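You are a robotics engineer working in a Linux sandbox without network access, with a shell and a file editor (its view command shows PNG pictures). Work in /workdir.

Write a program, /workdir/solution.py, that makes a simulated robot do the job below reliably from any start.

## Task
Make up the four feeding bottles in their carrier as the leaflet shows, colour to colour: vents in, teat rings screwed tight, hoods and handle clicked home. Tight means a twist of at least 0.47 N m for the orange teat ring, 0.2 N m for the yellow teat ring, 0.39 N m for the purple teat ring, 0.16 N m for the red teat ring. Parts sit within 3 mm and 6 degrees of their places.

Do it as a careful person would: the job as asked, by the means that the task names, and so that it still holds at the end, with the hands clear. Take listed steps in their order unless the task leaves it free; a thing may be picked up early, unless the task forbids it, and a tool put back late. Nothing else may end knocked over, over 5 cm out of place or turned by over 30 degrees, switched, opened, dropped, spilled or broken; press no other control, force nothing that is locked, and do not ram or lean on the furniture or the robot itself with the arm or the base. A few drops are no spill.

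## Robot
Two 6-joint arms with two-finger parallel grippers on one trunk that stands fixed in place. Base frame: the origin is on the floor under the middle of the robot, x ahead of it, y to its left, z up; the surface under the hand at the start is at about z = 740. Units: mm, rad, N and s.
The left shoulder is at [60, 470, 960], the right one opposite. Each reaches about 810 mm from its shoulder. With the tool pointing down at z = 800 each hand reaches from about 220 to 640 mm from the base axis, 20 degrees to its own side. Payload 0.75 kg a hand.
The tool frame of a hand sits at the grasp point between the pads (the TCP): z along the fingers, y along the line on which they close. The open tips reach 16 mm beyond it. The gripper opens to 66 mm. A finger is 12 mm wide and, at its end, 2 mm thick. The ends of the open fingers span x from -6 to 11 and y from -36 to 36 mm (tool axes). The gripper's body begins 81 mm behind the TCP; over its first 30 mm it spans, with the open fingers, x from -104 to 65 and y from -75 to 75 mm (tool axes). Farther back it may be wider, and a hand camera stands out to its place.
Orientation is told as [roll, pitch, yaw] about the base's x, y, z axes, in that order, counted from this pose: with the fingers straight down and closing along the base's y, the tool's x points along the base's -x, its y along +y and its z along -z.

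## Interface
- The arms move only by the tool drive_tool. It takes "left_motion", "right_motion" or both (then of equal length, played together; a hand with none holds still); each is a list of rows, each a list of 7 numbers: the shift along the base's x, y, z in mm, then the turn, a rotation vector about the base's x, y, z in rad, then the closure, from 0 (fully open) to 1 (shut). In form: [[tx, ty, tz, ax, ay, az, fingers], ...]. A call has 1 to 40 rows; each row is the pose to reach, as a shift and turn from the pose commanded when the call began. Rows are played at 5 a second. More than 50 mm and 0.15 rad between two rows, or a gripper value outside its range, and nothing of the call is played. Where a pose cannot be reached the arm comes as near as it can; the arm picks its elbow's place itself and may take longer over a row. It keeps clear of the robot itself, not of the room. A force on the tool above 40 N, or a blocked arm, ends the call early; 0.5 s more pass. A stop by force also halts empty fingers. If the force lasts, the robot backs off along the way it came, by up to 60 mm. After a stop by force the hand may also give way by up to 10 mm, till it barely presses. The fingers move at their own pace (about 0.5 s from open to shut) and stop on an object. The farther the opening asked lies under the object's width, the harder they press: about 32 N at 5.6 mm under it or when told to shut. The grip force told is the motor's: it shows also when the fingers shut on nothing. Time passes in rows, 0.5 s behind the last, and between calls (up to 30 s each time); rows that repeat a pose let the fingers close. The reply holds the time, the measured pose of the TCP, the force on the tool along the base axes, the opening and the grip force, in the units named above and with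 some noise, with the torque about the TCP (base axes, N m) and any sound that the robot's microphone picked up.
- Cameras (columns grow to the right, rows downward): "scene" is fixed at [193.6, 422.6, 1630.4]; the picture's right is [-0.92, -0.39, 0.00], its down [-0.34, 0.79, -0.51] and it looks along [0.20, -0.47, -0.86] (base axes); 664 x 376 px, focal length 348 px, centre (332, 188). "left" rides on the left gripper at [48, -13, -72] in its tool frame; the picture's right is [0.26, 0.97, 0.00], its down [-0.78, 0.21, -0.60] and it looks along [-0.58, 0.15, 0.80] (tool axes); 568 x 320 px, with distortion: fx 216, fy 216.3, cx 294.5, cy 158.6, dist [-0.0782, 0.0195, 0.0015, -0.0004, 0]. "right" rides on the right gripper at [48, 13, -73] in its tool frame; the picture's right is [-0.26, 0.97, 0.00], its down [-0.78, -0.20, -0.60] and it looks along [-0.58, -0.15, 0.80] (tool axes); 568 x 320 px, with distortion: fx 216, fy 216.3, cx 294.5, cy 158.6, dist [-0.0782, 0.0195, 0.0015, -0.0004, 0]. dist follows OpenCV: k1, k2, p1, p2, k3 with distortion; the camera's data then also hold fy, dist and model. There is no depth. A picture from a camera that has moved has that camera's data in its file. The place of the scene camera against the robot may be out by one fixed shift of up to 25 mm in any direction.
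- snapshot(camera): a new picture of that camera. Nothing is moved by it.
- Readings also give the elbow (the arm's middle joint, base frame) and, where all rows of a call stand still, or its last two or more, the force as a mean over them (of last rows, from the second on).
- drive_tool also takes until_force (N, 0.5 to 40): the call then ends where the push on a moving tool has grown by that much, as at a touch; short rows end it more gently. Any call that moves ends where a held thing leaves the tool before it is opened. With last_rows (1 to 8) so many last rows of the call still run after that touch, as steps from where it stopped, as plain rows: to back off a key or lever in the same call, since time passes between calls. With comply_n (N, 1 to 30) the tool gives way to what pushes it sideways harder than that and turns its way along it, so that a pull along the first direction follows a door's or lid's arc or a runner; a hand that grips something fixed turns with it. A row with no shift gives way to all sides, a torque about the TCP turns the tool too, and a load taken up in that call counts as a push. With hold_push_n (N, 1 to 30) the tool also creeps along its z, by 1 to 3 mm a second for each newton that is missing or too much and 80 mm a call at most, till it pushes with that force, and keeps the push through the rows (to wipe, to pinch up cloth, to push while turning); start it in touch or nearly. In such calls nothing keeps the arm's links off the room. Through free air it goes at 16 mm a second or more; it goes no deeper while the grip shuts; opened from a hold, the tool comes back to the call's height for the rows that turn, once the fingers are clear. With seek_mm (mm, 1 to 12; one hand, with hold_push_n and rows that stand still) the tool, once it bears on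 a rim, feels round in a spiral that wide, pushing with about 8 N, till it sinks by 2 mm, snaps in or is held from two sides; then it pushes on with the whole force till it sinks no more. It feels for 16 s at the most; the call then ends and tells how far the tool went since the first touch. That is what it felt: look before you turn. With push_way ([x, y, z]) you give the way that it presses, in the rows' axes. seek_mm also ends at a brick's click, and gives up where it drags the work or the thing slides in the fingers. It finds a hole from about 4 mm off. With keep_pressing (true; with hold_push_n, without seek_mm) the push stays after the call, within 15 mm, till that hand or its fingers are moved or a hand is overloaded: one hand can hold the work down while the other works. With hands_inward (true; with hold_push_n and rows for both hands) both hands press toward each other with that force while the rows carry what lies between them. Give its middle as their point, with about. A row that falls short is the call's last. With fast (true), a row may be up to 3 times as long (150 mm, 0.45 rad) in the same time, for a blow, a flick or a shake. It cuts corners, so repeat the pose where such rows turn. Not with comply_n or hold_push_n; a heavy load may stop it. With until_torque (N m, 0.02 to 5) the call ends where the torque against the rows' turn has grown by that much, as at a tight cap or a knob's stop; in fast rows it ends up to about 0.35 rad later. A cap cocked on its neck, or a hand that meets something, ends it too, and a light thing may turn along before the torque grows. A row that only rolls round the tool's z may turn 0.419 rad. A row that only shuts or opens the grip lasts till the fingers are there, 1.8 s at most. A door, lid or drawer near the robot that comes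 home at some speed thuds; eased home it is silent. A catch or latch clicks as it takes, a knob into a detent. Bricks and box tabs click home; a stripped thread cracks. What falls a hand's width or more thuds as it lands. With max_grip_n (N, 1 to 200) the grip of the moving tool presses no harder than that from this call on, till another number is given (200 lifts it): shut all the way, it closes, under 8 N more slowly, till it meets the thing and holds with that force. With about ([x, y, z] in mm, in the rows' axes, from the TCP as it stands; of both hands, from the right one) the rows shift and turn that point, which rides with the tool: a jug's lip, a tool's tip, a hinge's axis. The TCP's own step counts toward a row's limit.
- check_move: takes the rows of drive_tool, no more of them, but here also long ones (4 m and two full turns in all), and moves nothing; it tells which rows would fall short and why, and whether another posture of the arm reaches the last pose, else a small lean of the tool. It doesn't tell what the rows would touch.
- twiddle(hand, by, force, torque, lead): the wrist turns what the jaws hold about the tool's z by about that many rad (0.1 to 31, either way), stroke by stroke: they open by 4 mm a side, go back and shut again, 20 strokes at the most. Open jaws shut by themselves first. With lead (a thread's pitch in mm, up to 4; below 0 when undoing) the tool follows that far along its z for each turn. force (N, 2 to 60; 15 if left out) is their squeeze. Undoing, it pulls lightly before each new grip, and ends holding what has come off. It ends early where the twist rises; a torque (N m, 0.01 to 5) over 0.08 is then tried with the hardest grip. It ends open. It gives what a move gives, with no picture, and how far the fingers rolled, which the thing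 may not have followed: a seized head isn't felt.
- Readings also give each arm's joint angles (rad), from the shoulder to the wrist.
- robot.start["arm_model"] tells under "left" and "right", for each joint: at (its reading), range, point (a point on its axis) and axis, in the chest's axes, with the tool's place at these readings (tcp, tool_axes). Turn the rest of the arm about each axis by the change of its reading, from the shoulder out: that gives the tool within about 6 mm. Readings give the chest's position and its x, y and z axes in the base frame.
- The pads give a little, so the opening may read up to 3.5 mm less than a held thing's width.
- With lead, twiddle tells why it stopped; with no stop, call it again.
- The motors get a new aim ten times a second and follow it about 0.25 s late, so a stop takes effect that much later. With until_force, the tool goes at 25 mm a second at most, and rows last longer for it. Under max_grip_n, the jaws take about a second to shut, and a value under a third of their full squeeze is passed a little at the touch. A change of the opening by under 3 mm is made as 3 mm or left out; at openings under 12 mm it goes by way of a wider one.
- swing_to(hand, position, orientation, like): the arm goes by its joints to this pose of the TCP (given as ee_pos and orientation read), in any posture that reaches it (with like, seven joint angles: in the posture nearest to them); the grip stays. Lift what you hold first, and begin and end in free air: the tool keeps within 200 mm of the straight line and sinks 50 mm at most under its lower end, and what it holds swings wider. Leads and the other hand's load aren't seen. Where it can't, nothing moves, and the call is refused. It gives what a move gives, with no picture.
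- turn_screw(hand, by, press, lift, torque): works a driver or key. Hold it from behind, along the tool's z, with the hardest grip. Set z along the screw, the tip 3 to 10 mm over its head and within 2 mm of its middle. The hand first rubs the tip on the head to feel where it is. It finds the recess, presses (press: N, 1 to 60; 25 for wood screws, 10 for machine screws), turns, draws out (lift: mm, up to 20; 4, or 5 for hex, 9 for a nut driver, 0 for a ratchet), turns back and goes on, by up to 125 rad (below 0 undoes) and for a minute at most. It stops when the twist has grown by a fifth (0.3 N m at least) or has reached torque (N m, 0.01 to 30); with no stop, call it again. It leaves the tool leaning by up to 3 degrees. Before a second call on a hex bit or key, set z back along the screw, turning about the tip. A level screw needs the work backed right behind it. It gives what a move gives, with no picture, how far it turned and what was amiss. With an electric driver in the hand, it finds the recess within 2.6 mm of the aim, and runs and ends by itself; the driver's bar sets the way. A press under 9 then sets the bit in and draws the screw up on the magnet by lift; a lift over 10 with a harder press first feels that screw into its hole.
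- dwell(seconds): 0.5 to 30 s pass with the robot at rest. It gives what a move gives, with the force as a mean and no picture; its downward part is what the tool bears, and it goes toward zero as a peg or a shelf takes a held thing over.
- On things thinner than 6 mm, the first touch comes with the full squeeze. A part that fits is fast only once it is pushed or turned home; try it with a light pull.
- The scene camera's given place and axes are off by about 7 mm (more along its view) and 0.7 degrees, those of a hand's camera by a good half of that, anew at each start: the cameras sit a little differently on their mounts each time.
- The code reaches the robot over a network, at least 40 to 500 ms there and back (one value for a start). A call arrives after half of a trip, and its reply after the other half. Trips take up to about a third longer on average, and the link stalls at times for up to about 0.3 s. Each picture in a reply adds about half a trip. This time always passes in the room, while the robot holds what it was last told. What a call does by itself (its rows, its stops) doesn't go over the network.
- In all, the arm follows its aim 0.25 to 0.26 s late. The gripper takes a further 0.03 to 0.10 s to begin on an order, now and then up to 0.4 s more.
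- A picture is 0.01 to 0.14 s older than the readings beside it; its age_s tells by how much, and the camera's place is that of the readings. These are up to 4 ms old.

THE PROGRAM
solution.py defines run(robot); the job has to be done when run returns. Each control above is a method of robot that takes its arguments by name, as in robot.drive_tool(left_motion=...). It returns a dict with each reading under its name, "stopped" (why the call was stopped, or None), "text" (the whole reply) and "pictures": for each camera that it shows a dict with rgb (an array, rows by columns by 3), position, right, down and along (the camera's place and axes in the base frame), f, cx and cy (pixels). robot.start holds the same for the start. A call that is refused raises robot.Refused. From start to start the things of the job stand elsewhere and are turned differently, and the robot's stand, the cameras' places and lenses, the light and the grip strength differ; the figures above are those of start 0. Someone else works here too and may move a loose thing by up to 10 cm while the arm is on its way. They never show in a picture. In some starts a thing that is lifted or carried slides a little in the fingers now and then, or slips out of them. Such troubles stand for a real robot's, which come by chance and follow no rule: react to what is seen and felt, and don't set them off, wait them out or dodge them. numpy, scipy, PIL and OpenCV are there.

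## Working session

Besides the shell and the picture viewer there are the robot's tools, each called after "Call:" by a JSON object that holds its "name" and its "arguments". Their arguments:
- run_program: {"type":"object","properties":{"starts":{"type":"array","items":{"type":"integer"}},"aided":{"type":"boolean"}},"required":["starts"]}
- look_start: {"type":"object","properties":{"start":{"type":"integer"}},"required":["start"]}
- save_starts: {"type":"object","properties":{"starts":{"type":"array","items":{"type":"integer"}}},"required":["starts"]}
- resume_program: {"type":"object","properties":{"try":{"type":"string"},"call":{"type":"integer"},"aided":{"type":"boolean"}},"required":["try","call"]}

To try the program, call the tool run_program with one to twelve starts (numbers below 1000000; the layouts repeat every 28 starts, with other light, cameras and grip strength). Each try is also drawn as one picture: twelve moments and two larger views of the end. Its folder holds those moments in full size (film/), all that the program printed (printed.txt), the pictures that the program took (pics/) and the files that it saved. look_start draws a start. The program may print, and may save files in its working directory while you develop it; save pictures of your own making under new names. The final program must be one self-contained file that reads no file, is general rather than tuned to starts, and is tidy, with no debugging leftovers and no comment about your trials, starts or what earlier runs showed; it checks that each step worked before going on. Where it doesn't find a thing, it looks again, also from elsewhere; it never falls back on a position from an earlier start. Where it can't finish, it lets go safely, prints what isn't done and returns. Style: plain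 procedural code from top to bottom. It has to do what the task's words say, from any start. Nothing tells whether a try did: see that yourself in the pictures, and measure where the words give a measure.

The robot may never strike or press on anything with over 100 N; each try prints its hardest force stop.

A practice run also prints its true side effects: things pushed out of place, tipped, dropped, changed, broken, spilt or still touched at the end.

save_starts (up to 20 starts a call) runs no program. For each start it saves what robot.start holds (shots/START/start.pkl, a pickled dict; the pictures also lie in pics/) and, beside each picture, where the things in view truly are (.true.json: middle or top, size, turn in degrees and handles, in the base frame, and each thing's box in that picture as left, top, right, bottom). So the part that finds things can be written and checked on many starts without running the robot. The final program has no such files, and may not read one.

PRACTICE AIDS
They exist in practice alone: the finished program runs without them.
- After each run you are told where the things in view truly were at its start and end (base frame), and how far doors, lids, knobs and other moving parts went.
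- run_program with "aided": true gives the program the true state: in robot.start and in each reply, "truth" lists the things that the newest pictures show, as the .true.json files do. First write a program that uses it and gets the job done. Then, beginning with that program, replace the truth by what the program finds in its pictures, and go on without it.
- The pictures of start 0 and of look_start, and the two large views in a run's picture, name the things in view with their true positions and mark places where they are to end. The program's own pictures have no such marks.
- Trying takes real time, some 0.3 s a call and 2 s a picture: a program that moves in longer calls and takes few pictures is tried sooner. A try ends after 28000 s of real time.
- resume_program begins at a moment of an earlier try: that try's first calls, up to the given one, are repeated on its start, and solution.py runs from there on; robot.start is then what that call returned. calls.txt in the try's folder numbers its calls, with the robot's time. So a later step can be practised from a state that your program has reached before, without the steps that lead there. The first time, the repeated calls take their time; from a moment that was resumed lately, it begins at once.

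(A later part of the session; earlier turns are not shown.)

```bash
cd /workdir/dev; cat p9_ring.py p9_z.py; cat dbg.py x20.py tail.py mk.sh
```

```text
# ---------------------------------------------------------------- screwing a ring on

RING_SEAT = frame((0, 0, 99))
TWISTS = {'orange': 0.47, 'yellow': 0.2, 'purple': 0.39, 'red': 0.16}
ROLL = 2.8


def first_grip(thing, only):
    """Costs that allow nothing but the first of a thing's grips, and that with one hand."""
    shape = grip_poses(thing).shape[:2]
    return lambda hand: np.where((np.arange(shape[0])[:, None] == 0) & (hand == only), np.zeros(shape), np.inf)


def ring_posture(bottle_pose, hold, height, roll):
    """The right arm's posture that has the ring in line with the bottle at a height over its foot; hold is the ring's pose in the hand."""
    T = bottle_pose @ frame(UP * height) @ inverse(hold)
    for _ in range(2):
        q = joints_for('right', T, 1)
        T = bottle_pose @ frame(R=rot_z(-S['right']['sign'] * (roll - q[..., 5]))) @ np.linalg.inv(bottle_pose) @ T
    return joints_for('right', T, 1)


def station(bottle, hold):
    """The left arm's posture that holds the bottle low and where the right hand can turn the ring on it."""
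    x, y, z, turn = (a.ravel() for a in np.meshgrid(np.arange(260, 500, 20), np.arange(-240, 121, 30), TRAY + np.array([25, 55, 100, 150, 190]), np.arange(-0.9, 0.91, 0.3)))
    here = where(bottle)
    azimuth = np.arctan2(y - S['left']['shoulder'][1], x - S['left']['shoulder'][0]) + turn
    along = tool('left')[:3, 2]
    poses = frame(np.c_[x, y, z], rot_z(azimuth - np.arctan2(along[1], along[0])) @ swing(here[:3, 2], UP) @ here[:3, :3])
    left, cost = postures('left', (poses @ inverse(bottle['pose']))[:, None])
    right = [ring_posture(poses, hold, height, 0.0) for height in (95, 150)]
    front = apply(inverse(S['desk']), poses[:, :3, 3])[:, 0]
    cost = cost + 0.5 * (strain(right[0]) + strain(right[1])) + (z - TRAY) / 60 + 3 * ramp(front, -70, -150)
    solids = solids_of([t for t in S['things'] if root_of(t)['on'] is None])
    order = np.argsort(cost)[:np.isfinite(cost).sum()]
    for some in np.array_split(order, len(order) // 40 + 1):
        gap = clearance('left', left[some, 0], S['left']['opening'], solids, load_balls('left'))
        for roll in np.arange(-2.8, 2.9, 0.7):
            gap = np.minimum(gap, clearance('right', right[0][some] + (0, 0, 0, 0, 0, roll), OPEN, solids))
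        if (gap > 15).any():
            return left[some[gap > 15][0], 0]
    return None


def ring_height(bottle, hold):
    return (inverse(where(bottle)) @ tool('right') @ hold)[2, 3]


def felt_twist():
    """The torque against tightening, the wrist's own friction included."""
    return -float(read_pose(S['reply'], 'right')[:3, 2] @ S['reply']['right_torque'])


def turn_ring(axis, hold, heights, roll, **options):
    """Rolls the right wrist to an angle, round a fixed axis and from one height on it to another."""
    start = S['right']['q'][5]
    shares = np.linspace(0, 1, 2 + int(abs(roll - start) / 0.14))[1:]
    path = [ring_posture(axis, hold, np.interp(s, (0, 1), heights), start + s * (roll - start)) for s in shares]
    return follow('right', path, free=False, **options)


def land_ring(bottle, ring):
    """Brings the ring down over the bottle's neck. Gives the bottle's pose before they touched."""
    def over(pose, height):
        return true_tool('right', ring_posture(pose, ring['pose'], height, -ROLL))

    above = over(where(bottle), 150)
    if not travel('right', joints_for('right', shifted(above, -30 * above[:3, 0]), 1)):
        return None
    loosen(bottle, IN_HAND * 0.7)
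    loosen(ring, IN_HAND * 0.3)
    look('right')
    look('left')
    move('right', over(where(bottle), 150), over(where(bottle), 126), step=15)
    look('left')
    look('right')
    if not (holding('left') and holding('right')):
        return None
    axis = where(bottle)
    for _ in range(5):
        if norm(twist(tool('right'), over(axis, 124))[:2]) < 1.1:
            break
        move('right', over(axis, 124))
    move('right', over(axis, 101), step=4, free=False)
    if ring_height(bottle, ring['pose']) < 112:
        return axis
    move('right', shifted(tool('right'), 30 * UP))
    return None


def release_ring(bottle, ring, axis, hold):
    """Lets go of the ring on the bottle and finds both anew."""
    height = ring_height(bottle, hold)
    moved = (tool('right') @ hold)[:3, 3] - apply(where(bottle), UP * height)
    put(bottle, 'left', shifted(where(bottle), moved * ramp(norm(moved), 2, 5)), IN_HAND * (1 + norm(moved) / 8))
    lean_on('right', ring_posture(axis, hold, height, S['right']['q'][5]), np.zeros(3), 1)
    set_grip('right', OPEN, max_grip_n=200)
    put(ring, bottle, where(bottle) @ (RING_SEAT if ring['home'] else frame(UP * height)), np.array([0.3, 0.3, 1.5, 1.0, 1.0, 0]))
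    look('right')
    look('left')


def start_thread(bottle, ring):
    """Sets the ring on and gives it its first turn; takes it off again if it binds."""
    axis, hold = land_ring(bottle, ring), ring['pose']
    if axis is None:
        return False
    for roll in np.linspace(-ROLL, ROLL, 4)[1:]:
        if not turn_ring(axis, hold, (96, 96), roll, until_torque=0.25):
            turn_ring(axis, hold, (104, 112), -ROLL, until_torque=0.5)
            move('right', shifted(tool('right'), 35 * UP), step=5, until_force=12)
            if ring_height(bottle, hold) > 120 or not holding('right'):
                return False
            break
        S['frictions'].append(felt_twist())
    release_ring(bottle, ring, axis, hold)
    return holding('left')


def tighten(needed):
    """Twists the ring on in ever smaller steps, till it takes the needed torque with some to spare or the grip slips."""
    friction = np.median(S['frictions'])
    goal, felt = 1.15 * needed + 0.06, [0.0]
    drive('right', [command('right')] * 3, max_grip_n=200)
    while min(felt[-2:]) < goal:
        step = np.clip((goal - felt[-1]) / (5 * needed), 0.025, 0.15)
        if S['right']['q'][5] > ROLL + 0.15 or not drive('right', [command('right') + (0, 0, 0, 0, 0, step)] * 3):
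            return False
        felt.append(felt_twist() - friction)
        if len(felt) > 6 and 0.25 < max(felt[:-5]) > max(felt[-5:]) - 0.02:
            return sorted(felt)[-2] > needed + 0.03
    return True


def run_down(bottle, ring):
    """One more stroke: runs the ring down in a light grip and, once it sits, tightens it in a hard one."""
    hold, height = inverse(grip_poses(ring)[0, 0]), ring['pose'][2, 3] - 3
    drive('right', [np.r_[command('right')[:5], -ROLL]])
    look('right')
    axis = where(bottle)
    settle('right', true_tool('right', ring_posture(axis, hold, height, -ROLL)), 1.5)
    set_grip('right', 0, max_grip_n=8)
    hold = hold @ frame(UP * 3)
    if S['right']['opening'] > 42 and not turn_ring(axis, hold, (height, height - 3), ROLL - 0.6, until_torque=0.07):
        ring['home'] = tighten(TWISTS[ring['colour']])
    if ring['home'] and suits_right_hand(bottle):
        hand_over(bottle, ring, hold)
    else:
        release_ring(bottle, ring, axis, hold)


def suits_right_hand(bottle):
    seat = where(the('carrier')) @ socket_seat(bottle['colour'])
    return leaving_costs('right', bottle, seat)[1, 0] + 1 < leaving_costs('left', bottle, seat)[0, 0]


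def hand_over(bottle, ring, hold):
    """The left hand lets go and leaves the bottle to the right one, which has it by the ring."""
    drive('right', [S['right']['q'] - sag('right', S['right']['q'])] * 2)
    set_grip('left', OPEN)
    put(bottle, 'right', tool('right') @ hold @ inverse(RING_SEAT), IN_HAND * 1.5)
    put(ring, bottle, where(bottle) @ RING_SEAT, standing(0.5))
    bottle.update(grip=(1, 0), width=47, wide=OPEN)
    look('left')
    move('left', backed(tool('left'), BACK + 20))
    look('left')


def hold_out(bottle, ring):
    """Takes the bottle with the left hand and the ring with the right one, and holds the bottle ready."""
    parts = [(bottle, 'left')] + [(ring, 'right')] * (ring['on'] is not bottle)
    if not all(take(part, first_grip(part, hand)) for part, hand in parts):
        return False
    left = station(bottle, ring['pose'] if ring['on'] == 'right' else inverse(grip_poses(ring)[0, 0]))
    return left is not None and approach('left', left, left[None]) and holding('left')


def screw_ring(ring):
    bottle = the('bottle', ring['colour'])
    for _ in range(4):
        if not (part_on(bottle, 'vent')['home'] and hold_out(bottle, ring)):
            return False
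        if ring['on'] is bottle:
            above = ring_posture(where(bottle), inverse(grip_poses(ring)[0, 0]), 150, -ROLL)
            if travel('right', above):
                break
        elif start_thread(bottle, ring):
            break
    else:
        return False
    for _ in range(4):
        if holding('left') and not ring['home']:
            run_down(bottle, ring)
    if held_by('right') is None:
        move('right', backed(tool('right'), 75))
        rest('right')
    return ring['home']


# ---------------------------------------------------------------- the job

VENT_SEAT = frame((0, 0, 41.5))
HOOD_SEAT = frame((0, 0, 14))
HANDLE_SEAT = frame((0, 0, 8))


def socket_seat(colour):
    return frame((*SOCKETS[colour], 6))


def part_on(thing, kind):
    return next((t for t in riders(thing) if t['kind'] == kind), None)


def seat_bottle(bottle):
    return bring(bottle, the('carrier'), socket_seat(bottle['colour']))


def loose_vents():
    return [t for t in things('vent') if not isinstance(t['on'], dict) and not t['lost']]


def fit_vent(bottle):
    if part_on(bottle, 'vent') and confirm(part_on(bottle, 'vent'), VENT_SEAT, 'left'):
        return True
    if not search(loose_vents, where(the('tray', 'left'))[:3, 3]):
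        return False
    onward = np.minimum(leaving_costs('left', loose_vents()[0], where(bottle) @ VENT_SEAT), 50)
    vent = min(loose_vents(), key=lambda t: np.minimum(grip_costs('left', t, where(t)) + onward, 100).min() + t['misses'])
    vent['misses'] += 3
    return bring(vent, bottle, VENT_SEAT)


def press(thing, height):
    """Presses on a thing's top with the shut fingertips until it snaps in."""
    azimuth, tilt, flip = (a.ravel() for a in np.meshgrid(AZIMUTHS[::2], np.radians(np.arange(0, 61, 10)), (0, 1)))
    R = tool_axes(azimuth, tilt, flip)
    corner = np.where(tilt == 0, 3.4, np.where(flip, -1.6, 8.4))
    tools = frame(UP * height - corner[:, None] * R[..., 0] - 16.3 * R[..., 2], R)
    options = {hand: rate(hand, thing, where(thing), shifted(tools, 4 * UP), 0, 0) for hand in HANDS}
    cost, hand, k = best_grip({hand: cost + 2 * tilt + 0.2 * np.abs(q[:, 0] - S[hand]['q']).sum(1) for hand, (cost, q) in options.items()})
    lines = options[hand][1][k]
    if not (np.isfinite(cost) and approach(hand, lines[2], lines[[0, 3]])):
        return False
    look(hand)
    set_opening(hand, 0)
    settle(hand, shifted(where(thing) @ tools[k], 8 * UP), 1.0)
    S['snapped'] = False
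    thing['home'] = push_home(hand, where(thing) @ tools[k])
    move(hand, shifted(tool(hand), 15 * UP), backed(shifted(tool(hand), 15 * UP), 45))
    set_grip(hand, OPEN)
    loosen(thing, np.array([0.5, 0.5, 2.0, 1.0, 1.0, 0]))
    return hand


def click_on(thing, on, seat, height):
    """Seats a thing that snaps in, and presses on it if it has not done so in the grip."""
    if thing['on'] is not on and not bring(thing, on, seat):
        return False
    hand = not thing['home'] and press(thing, height)
    return (not hand or confirm(thing, seat, hand)) and thing['home']


def click_hood(hood):
    return click_on(hood, the('ring', hood['colour']), HOOD_SEAT, 48)


def click_handle(handle):
    return click_on(handle, the('carrier'), HANDLE_SEAT, 194)


def far_first(kind, hand):
    carrier = where(the('carrier'))
    return sorted(things(kind), key=lambda t: -norm((carrier @ socket_seat(t['colour']))[:3, 3] - S[hand]['shoulder']))


def open_steps():
    """What is still to do, in the leaflet's order: a description, the step and the thing that it is about."""
    bottles = far_first('bottle', 'left')
    steps = [('%s is not in its socket', seat_bottle, t) for t in bottles if not t['home']]
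    steps += [('%s has no vent', fit_vent, t) for t in bottles if not (part_on(t, 'vent') and part_on(t, 'vent')['home'])]
    steps += [('%s is not screwed tight', screw_ring, t) for t in far_first('ring', 'left') if not t['home']]
    steps += [('%s is not clicked home', click_hood, t) for t in far_first('hood', 'right') if not t['home']]
    return steps + [('%s is not clicked home', click_handle, t) for t in things('handle') if not t['home']]


def work():
    failures = []
    for _ in range(60):
        if not open_steps():
            break
        words, step, thing = open_steps()[0]
        if not (all(put_down(hand) for hand in HANDS if held_by(hand) is not thing) and step(thing)):
            failures.append(words % thing['name'])
            if failures.count(failures[-1]) > 3:
                break


def run(robot):
    begin(robot)
    if not survey():
        print('Nothing is done. Not found:', ', '.join(missing(set(RESTS))))
        return
    work()
    for hand in HANDS:
        put_down(hand)
        rest(hand)
    for words, _, thing in open_steps():
        print('Not done: the', words % thing['name'])


# ---- dev only
import pickle, time, os, sys, functools
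np.set_printoptions(precision=1,suppress=True,linewidth=220)
cv2.setNumThreads(1)
class Abort(Exception): pass
class Spy:
    def __init__(s,r): s.r=r; s.start=r.start; s.Refused=r.Refused; s.n=0; s.truth=r.start.get('truth'); s.t=0
    def __getattr__(s,name):
        def f(**k):
            if s.t>LIMIT[0] or LIMIT[1]<0: checkpoint('abort'); raise Abort()
            try: r=getattr(s.r,name)(**k); s.n+=1
            except s.Refused as e: s.n+=1; say('!! REFUSED',name,str(e)[:300]); raise
            if 'time_s' in r: s.t=r['time_s']
            if name=='snapshot': s.truth=r.get('truth'); s.pic=r['pictures']
            else:
                extra=[l for l in r['text'].split('\n') if l and not l.startswith(('left_','right_','chest','time_s','left joints','right joints',' stops so','stops so'))]
                if extra or name!='drive_tool': say('!!',name[:5],*[e[:330] for e in extra])
            return r
        return f
DEPTH=[0]; LIMIT=[3000,12]
def say(*a): print(f"[{S['robot'].n} {S['robot'].t:.0f}]"+' '*DEPTH[0],*a,file=open('log.txt','a'))
def brief(h,tag=''):
    r=S['reply']; T=tool(h)
    say(f"{tag} p={T[:3,3]} F={np.array(r.get(h+'_mean force',r[h+'_ft_force']))} T={r[h+'_torque']} op={r[h+'_opening']} gf={r[h+'_grip_force']}")
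def state(): return {k:v for k,v in S.items() if k not in('robot',)}
def checkpoint(name):
    d=state(); d={**d,**{h:{k:v for k,v in S[h].items() if k!='rays'} for h in HANDS}}
    pickle.dump((d,S['robot'].n),open(f"ck_{S['robot'].n}_{name}.pkl",'wb'))
def restore(robot,path):
    if not path.endswith('pkl'): import glob; path=glob.glob('/workdir/runs/%s/ck_%s_*.pkl'%tuple(path.split(':')))[0]
    d,n=pickle.load(open(path,'rb')); S.clear(); S.update(d); S['robot']=robot; robot.n=n
    if 'left_ee_pos' in robot.start: take_readings(robot.start)
TRUE={'carrier':('bottle carrier',18),'bottle':('banded',56),'ring':('teat ring',28.5),'hood':('hood',24),'vent':('vent',37.2),'handle':('handle',97)}
FIT=[np.zeros(3)]
def matches():
    for t in S['things']:
        if t['kind'] not in TRUE: continue
        key,h=TRUE[t['kind']]; T=where(t); c=apply(T,(0,0,h))
        cand=[u for u in S['robot'].truth or [] if key in u['name'] and (t['colour'] is None or t['colour'] in u['name'])]
        u=min(cand,key=lambda u:norm(c-u['centre'])) if cand else None
        if u and t['kind']=='vent' and norm(c-u['centre'])>30 and not t['shown']: u=None
        yield t,T,c,u
def errors():
    out=[]; M=list(matches()); A=lambda c:np.array([[1,0,-c[1]/300],[0,1,(c[0]-450)/300]])
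    good=[(A(c),(c-u['centre'])[:2]) for t,T,c,u in M if u and t['on'] is None and t['support']>.5 and t['kind']!='vent' and norm(c-u['centre'])<20]
    if good:
        J=np.concatenate([g[0] for g in good]+[np.eye(3)*.7]); r=np.concatenate([g[1] for g in good]+[FIT[0]*.7]); FIT[0]=np.linalg.lstsq(J,r,rcond=None)[0]
    for t,T,c,u in M:
        e=''
        if u:
            d=c-u['centre']-np.r_[A(c)@FIT[0],0]; dt=np.degrees(angle(T[:3,2],UP))-u['tilt']
            if norm(d)>2.2 or abs(dt)>3 or t['on'] in HANDS: e='(%d,%d,%d|%d)'%(*np.round(d),round(dt))
        if (t['shown'] and t['support']<.5) or t['lost'] or (e and (t['on'] in HANDS or t['support']>0 or norm(d)>6)):
            out.append((t['colour'] or '')[:1]+t['kind'][0].upper()+('a' if t['kind']=='handle' else '')+('*' if t['on'] in HANDS else '')+('!' if t['lost'] else '')+'%d'%min(9,t['support']*10)+e)
    return 'ok%d '%sum(t['support']>=.5 for t in S['things'])+' '.join(out)
def short(a):
    if isinstance(a,dict): return a.get('name','{}')
    if isinstance(a,np.ndarray): return str(a[:3,3]) if a.shape==(4,4) else str(a) if a.size<7 else 'arr'
    if isinstance(a,(tuple,list)): return '('+','.join(short(x) for x in a[:4])+')'
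    if callable(a): return 'fn'
    return '%.2f'%a if isinstance(a,float) else str(a)
def trace(name,before=True,ck=False):
    f=globals()[name]
    def g(*a,**k):
        if ck and DEPTH[0]<=ck-1: checkpoint(name)
        if before: say(name,*[short(x) for x in a])
        DEPTH[0]+=1; t=time.process_time()
        try: r=f(*a,**k)
        finally: DEPTH[0]-=1
        if r is False or r is None and name in('route','viewpoint'): LIMIT[1]-=name!='viewpoint'; say(name,'FAILED',*([] if before else [short(x) for x in a]))
        return r
    globals()[name]=g
_look=look
def look(hand):
    t=time.process_time(); before=pickle.dumps({**state(),**{h:{k:v for k,v in S[h].items() if k!='rays'} for h in HANDS}}); v=_look(hand)
    p=dict(S['robot'].pic[hand]); p['rgb']=cv2.imencode('.png',p['rgb'])[1]
    os.makedirs('looks',exist_ok=True); pickle.dump((hand,p,before,S['robot'].truth),open(f"looks/{S['robot'].n}.pkl",'wb'))
    say('look',hand[0],'%.1fs'%(time.process_time()-t),errors()); return v
_settle=settle
def settle(hand,T,*a,**k):
    d0=twist(tool(hand),T); n=S['robot'].n; _settle(hand,T,*a,**k); d=twist(tool(hand),T)
    if norm(d[:3])>1.3: say('settle',d0[:3],'->',d,S['robot'].n-n)
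for _n in('route','viewpoint'): trace(_n,False)
for _n in('seat_bottle','fit_vent','screw_ring','click_hood','click_handle'):
    if _n in globals(): trace(_n,True,1)
for _n in('pick','place','rest','confirm','press'): trace(_n)
for _n in('hover','aim_at','travel','take','approach'): trace(_n,False)
_lower=lower
def lower(hand,aim,height,*a):
    r=_lower(hand,aim,height,*a); say('lower %.0f'%height,twist(aim(height),tool(hand))[:3],np.array(S['reply'][hand+'_ft_force']),r); return r
_set_grip=set_grip
def set_grip(hand,o,**k):
    r=_set_grip(hand,o,**k)
    if o==0: say('shut',hand[0],S['reply'][hand+'_opening'],S['reply'][hand+'_grip_force'])
    return r
_pick=pick
def pick(hand,thing,grip,az):
    g=grips_of(thing)[grip]; say('grip h%.0f tilt %.0f flip %d'%(g[0],np.degrees(g[4]),g[5])); return _pick(hand,thing,grip,az)
_confirm=confirm
def confirm(thing,seat,hand):
    global put
    p=put
    def q(t,*a): say('seen at',t['pose'][:3,3]-seat[:3,3],t['pose'][:2,2]*57); return p(t,*a)
    put=lambda t,*a:(q if t is thing and sys._getframe(1).f_code.co_name=='confirm' else p)(t,*a)
    try: return _confirm(thing,seat,hand)
    finally: put=p
for _n in('land_ring','start_thread','tighten','run_down','hand_over','release_ring','hold_out','put_down','search'): trace(_n)
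_felt=felt_twist
def felt_twist():
    v=_felt(); b=held_by('left'); say('twist %.2f q5 %.2f left %.2f'%(v,S['right']['q'][5],S['reply']['left_torque'][2]),apply(inverse(where(b)),tool('right')[:3,3]) if b else '',S['right']['opening']); return v
_lean=lean_on
def lean_on(hand,q,force,*a):
    r=_lean(hand,q,force,*a)
    if force[2]: say('lean %.0f'%force[2],twist(true_tool(hand,q),tool(hand))[:3],np.array(S['reply'][hand+'_ft_force']),r)
    return r
_turn=turn_ring
def turn_ring(axis,hold,heights,roll,**k):
    b=held_by('left'); rel=lambda:(inverse(where(b))@tool('right')@hold)[:3,3] if b else ''; a=rel(); r=_turn(axis,hold,heights,roll,**k); say('turn',a,'->',rel(),'q5 %.2f'%S['right']['q'][5],r); return r
_whole=run
def run(robot):
    robot=Spy(robot); LIMIT[:]=[2600,30]; _whole(robot); checkpoint('end'); print('t %.0f calls %d cpu %.0f'%(robot.t,robot.n,time.process_time()))

_run=run
def run(robot):
    try: _run(robot)
    except Abort: print('ABORT')
    except Exception:
        import traceback; open('trace.txt','w').write(traceback.format_exc()); print(traceback.format_exc()[-500:]); checkpoint('crash')
#!/bin/bash
# mk.sh [extra files]: builds solution.py
cd /workdir; cat dev/p[0-9]_*.py "$@" > solution.py; python3 -m py_compile solution.py
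```

```bash
cd /workdir/dev; cat ed.py lg.sh dryall.sh; grep -n "screw_ring red" ../runs/026_start25/log.txt | head; awk '/screw_ring red/{f=1} f{print; n++} n>75{exit}' ../runs/026_start25/log.txt | cut -c1-170
```

```text
def sub(f,a,b,n=1):
    f='/workdir/dev/'+[x for x in __import__('os').listdir('/workdir/dev') if x.startswith(f)and x.endswith('.py')][0]
    s=open(f).read(); assert s.count(a)>=1,(f,a); assert n==0 or s.count(a)==1,('many',f,a); open(f,'w').write(s.replace(a,b))
def fn(f,name,new):
    import re
    f='/workdir/dev/'+[x for x in __import__('os').listdir('/workdir/dev') if x.startswith(f)and x.endswith('.py')][0]
    s=open(f).read(); m=re.search(r'^def %s\(.*?(?=^\S|\Z)'%name,s,re.S|re.M); a=m.start(); m2=re.compile(r'\n\n\n(?=\S)|\n*\Z').search(s,a)
    open(f,'w').write(s[:a]+new.strip('\n')+s[m2.start():] if new else s[:a]+s[m2.end():])
#!/bin/bash
# lg.sh run from to [exclude regex]
d=/workdir/runs/${1/_/_start}
awk -v a=$2 -v b=$3 '{n=substr($1,2)+0} n>=a&&n<=b' $d/log.txt | grep -Ev "${4:-^\$}" | sed -E 's/ +/ /g; s/\[ /[/g; s/ \]/]/g' | cut -c1-${W:-260}
#!/bin/bash
cd /workdir/dev; echo "$@" | tr ' ' '\n' | xargs -P2 -I{} sh -c 'python3 dry.py {} > /tmp/dry_{}.txt 2>&1'
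for s in "$@"; do cat /tmp/dry_$s.txt | sed -E "s/^ +([a-z]Bo:[lr]106[^ ]* ){4}/   /; s/[a-z]Bo:l106[^ ]* ~ [a-z]Bo:l74.88 [a-z]Ri:r7.0 ~ [a-z]Bo:l106[^ ]*/LONG/g; s/[a-z]Bo:l74.88 [a-z]Ri:r7.0/SHORT/g; s/'//g" | cut -c1-500; done
638:[888 1254] screw_ring red ring
[888 1254] screw_ring red ring
[888 1254]  hold_out red bottle red ring
[888 1254]    grip h106 tilt 30 flip 0
[888 1254]    pick left red bottle 7 64
[888 1254]      rest right
[891 1267]       !! swing
[893 1269]     look l 0.3s ok13 
[896 1274]     settle [-2.7 -0.9 -1.1] -> [ 1.   0.9  0.5 -0.1  0.   0.2] 2
[897 1274]     look l 0.2s ok12 
[900 1278]     settle [-0.3  1.7 -1.8] -> [-1.6  0.  -1.4  0.3  0.4  0.1] 2
[901 1280]     shut l 35.1 33.2
[903 1282]     look l 0.3s ok11 rB*3(1,0,0|0)
[903 1282]    place left None [497.9 309.3 744. ]
[905 1287]     look l 0.2s ok1 rB*3(1,-1,1|-1)
[907 1290]     lower 4 [ 0.9 -0.1  0.8] [ 1.6 -0.9  1.8] True
[908 1291]     lower -0 [1.  0.2 2.3] [ 0.2 -1.5  5.7] True
[909 1292]     settle [-1.  -0.2 -2.3] -> [-1.1  0.2 -2.2 -0.2  0.4  0.4] 1
[912 1295]    look l 0.1s ok2 
[912 1295]    grip h74 tilt 88 flip 0
[912 1295]    pick left red bottle 0 70
[914 1300]       !! swing
[916 1306]     look l 0.1s ok2 
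[920 1310]     look l 0.1s ok1 V0
[924 1316]     shut l 49.1 33.3
[926 1317]     look l 0.1s ok1 V0 rB*9(1,0,-1|1)
[926 1317]    grip h7 tilt 0 flip 0
[926 1317]    pick right red ring 0 7
[928 1320]     look r 0.2s ok5 rB*0(0,0,1|1)
[932 1324]     look r 0.2s ok4 rB*0(0,0,0|1)
[935 1329]     settle [ 3.2 -1.3 -0.7] -> [ 2.2  0.8  0.6  0.1 -0.4  0.4] 2
[936 1330]     shut r 46.4 32.6
[938 1332]     look r 0.2s ok3 rR*7(2,0,-1|1) rB*0(1,1,1|1)
[939 1339]  start_thread red bottle red ring
[939 1339]   land_ring red bottle red ring
[941 1346]    look r 0.2s ok9 pH4 rR*7(0,0,1|-1) rB*0(0,0,-1|0)
[942 1346]    look l 0.2s ok2 rR*5(0,-1,1|-1) V0 rB*5(0,0,-1|-1)
[944 1349]    look l 0.2s ok1 rR*4(1,-2,1|0) V0(0,-2,0|-1) rB*5(1,0,0|-1)
[945 1349]    look r 0.4s ok9 rR*8(1,-1,1|0) rB*0(1,0,0|-1)
[947 1354]  start_thread FAILED
[947 1354]  hold_out red bottle red ring
[947 1354]    rest right
[949 1361]  start_thread red bottle red ring
[949 1361]   land_ring red bottle red ring
[951 1366]    look r 0.2s ok10 rR*7(3,0,2|-2) rB*0(0,0,-1|-1)
[952 1366]    look l 0.2s ok3 rR*6(2,-1,1|-2) V0 rB*5(0,-1,-1|-1)
[954 1369]    look l 0.2s ok3 rR*5(2,-2,0|-1) V0 rB*5(0,0,-1|-2)
[955 1369]    look r 0.3s ok9 rR*8(2,-1,0|-1) rB*3(0,-1,-1|-2)
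[957 1377]   turn [ -6.2   1.1 110.4] -> [ -6.3   1.1 107.3] q5 -0.94 True
[957 1377]   twist 0.06 q5 -0.94 left -0.01 [ -3.4  -0.8 127. ] 46.2
[958 1381]   turn [ -6.3   1.1 107.3] -> [ -6.1   2.2 107.3] q5 0.93 True
[958 1381]   twist 0.08 q5 0.93 left -0.07 [ -8.4  -0.8 126.9] 46.2
[959 1385]   turn [ -6.1   2.2 107.3] -> [ -4.8   3.2 107. ] q5 2.80 True
[959 1385]   twist 0.12 q5 2.80 left -0.08 [ -6.8   6.  126.7] 46.2
[959 1385]   release_ring red bottle red ring [ 400.3 -155.5  809.2] [-2.7  0.4 19.8]
[962 1387]    look r 0.1s ok2 rR8(2,-2,1|-6) rB*0(-1,5,-1|-6)
[963 1387]    look l 0.2s ok1 rR4(2,-3,0|-6) rB*0(-1,5,-1|-6)
[963 1387]  run_down red bottle red ring
[965 1392]   look r 0.2s ok9 rR8(1,-2,0|-2) rB*4(1,0,1|-1)
[968 1397]   shut r 48.1 8.8
[969 1398]   !! drive stopped in row 2 (right hand): the torque grew by the amount asked; the commanded pose is now the measured one
[969 1398]   turn [ -0.1  -0.2 105.3] -> [  0.   -0.3 105.2] q5 -2.78 False
[969 1398]   tighten 0.16
[971 1401]    twist 0.12 q5 -2.65 left -0.02 [  0.2  -0.6 121.1] 47.5
[972 1402]    twist 0.10 q5 -2.50 left 0.00 [  0.3  -0.6 121. ] 47.5
[973 1404]    twist 0.10 q5 -2.36 left -0.07 [  0.4  -0.5 121. ] 47.5
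[974 1405]    twist 0.15 q5 -2.21 left 0.04 [  0.6  -0.7 120.7] 47.5
[975 1406]    twist 0.13 q5 -2.05 left -0.01 [  0.7  -0.7 120.6] 47.2
[976 1408]    twist 0.11 q5 -1.90 left -0.03 [  0.6  -0.8 120.4] 47.2
[977 1409]    twist 0.13 q5 -1.75 left -0.08 [  0.8  -0.9 120.4] 47.2
[978 1410]    twist 0.12 q5 -1.61 left -0.09 [  0.5  -1.1 120.1] 47.2
[979 1412]    twist 0.11 q5 -1.46 left -0.05 [  0.5  -1.4 120.4] 47.2
[980 1413]    twist 0.15 q5 -1.31 left -0.11 [  0.6  -1.5 120.4] 47.2
[981 1415]    twist 0.09 q5 -1.15 left -0.03 [  0.9  -1.9 120.4] 47.2
[982 1416]    twist 0.16 q5 -1.01 left -0.09 [  1.   -2.  120.2] 47.2
[983 1417]    twist 0.13 q5 -0.86 left -0.05 [  1.2  -2.1 120.2] 47.2
[984 1419]    twist 0.11 q5 -0.71 left -0.03 [  1.3  -2.  119.7] 47.2
```

```bash
cd /workdir/dev; W=150 ./lg.sh 026_25 985 1020 | head -50; grep -h "twist" ../runs/026_start{0,5}/log.txt | awk '{print $4,$6}' | tr '\n' ';' | cut -c1-2500
```

```text
[985 1420] twist 0.13 q5 -0.55 left -0.04 [1.4 -2. 119.6] 47.2
[986 1421] twist 0.10 q5 -0.40 left 0.01 [1.5 -2. 119.6] 47.2
[987 1423] twist 0.13 q5 -0.25 left 0.00 [1.6 -2.1 119.5] 47.2
[988 1424] twist 0.12 q5 -0.11 left 0.00 [1.7 -2.2 119.4] 47.2
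[989 1426] twist 0.09 q5 0.05 left -0.05 [1.6 -2.2 119.4] 47.2
[990 1427] twist 0.14 q5 0.20 left 0.01 [1.6 -2.1 119.3] 47.2
[991 1428] twist 0.03 q5 0.35 left 0.01 [1.6 -1.9 119.4] 47.2
[992 1430] twist 0.12 q5 0.51 left -0.03 [1.6 -2. 119.6] 47.2
[993 1431] twist 0.11 q5 0.65 left 0.01 [1.7 -1.9 119.5] 47.2
[994 1432] twist 0.10 q5 0.80 left -0.04 [1.8 -2. 119.4] 47.2
[995 1434] twist 0.09 q5 0.95 left -0.05 [2. -1.9 118.8] 47.2
[996 1435] twist 0.12 q5 1.10 left 0.02 [2.1 -1.8 118.6] 47.2
[997 1436] twist 0.10 q5 1.26 left 0.02 [2.4 -1.7 118.6] 47.2
[998 1438] twist 0.17 q5 1.40 left -0.02 [2.8 -1.7 118.7] 47.2
[999 1439] twist 0.16 q5 1.55 left -0.03 [2.9 -1.6 118.8] 47.2
[1000 1440] twist 0.14 q5 1.70 left -0.05 [2.8 -1.8 118.4] 47.5
[1001 1442] twist 0.15 q5 1.86 left -0.02 [2.3 -2. 117.8] 47.5
[1002 1443] twist 0.13 q5 2.01 left -0.01 [2.2 -2.3 117.8] 47.5
[1003 1444] twist 0.10 q5 2.16 left -0.08 [1.4 -2.2 117.5] 47.5
[1004 1446] twist 0.11 q5 2.31 left -0.04 [0.8 -2. 117.5] 47.5
[1005 1447] twist 0.13 q5 2.45 left -0.09 [0.3 -1.9 117.4] 47.2
[1006 1449] twist 0.09 q5 2.61 left -0.13 [0.1 -1.7 117.3] 47.2
[1007 1450] twist 0.09 q5 2.76 left -0.06 [-0.1 -1.6 117.2] 47.2
[1008 1451] twist 0.10 q5 2.90 left -0.08 [-0. -1.7 117.1] 47.2
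[1009 1453] twist 0.17 q5 3.04 left 0.03 [-0.2 -1.7 117.2] 47.2
[1009 1453] tighten FAILED
[1009 1453] release_ring red bottle red ring [402.9 -161. 810.1] [0. 0. 16.]
[1012 1455] look r 0.3s ok3 rB*6(0,-1,1|0)
[1013 1455] look l 0.2s ok1 rR1(2,-1,-1|0) rB*5(1,-1,1|0)
[1013 1455] run_down red bottle red ring
[1015 1460] look r 0.2s ok8 rB*5(0,-2,1|0)
[1019 1467] shut r 47.5 7.0
[1020 1468] !! drive stopped in row 2 (right hand): the torque grew by the amount asked; the commanded pose is now the measured one
[1020 1468] turn [0.1 0.2 103.6] -> [0.3 0.1 103.7] q5 -2.78 False
[1020 1468] tighten 0.16
0.15 -0.94;0.08 0.92;0.15 2.80;0.36 0.97;0.56 1.11;0.54 1.15;0.59 1.20;0.11 1.24;0.46 1.37;0.73 1.46;0.51 1.50;0.51 1.55;0.53 1.63;0.77 1.67;0.77 1.69;0.11 -0.94;0.10 0.92;0.11 2.79;0.57 0.86;0.68 0.92;0.72 0.94;0.72 0.96;0.12 -0.94;0.08 0.92;0.13 2.78;0.35 0.96;0.37 0.98;0.36 1.00;0.07 -0.94;0.09 0.92;0.13 2.79;0.40 0.84;0.35 0.86;0.39 0.91;0.38 0.93;0.43 0.96;0.43 0.99;0.10 -0.95;0.09 0.93;0.09 2.80;0.28 0.76;0.32 0.87;0.35 0.93;0.44 0.97;0.42 1.00;0.05 -0.94;0.09 0.93;0.10 2.80;0.50 0.72;0.64 0.79;0.66 0.82;0.73 0.85;0.82 0.87;0.07 -0.94;0.10 0.93;0.08 2.80;0.27 0.83;0.36 0.91;0.37 0.94;0.11 -0.93;0.08 0.93;0.09 2.80;0.43 0.74;0.53 0.82;0.54 0.85;0.61 0.88;0.57 0.90;0.59 0.92;0.65 0.95;0.66 0.97;
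```

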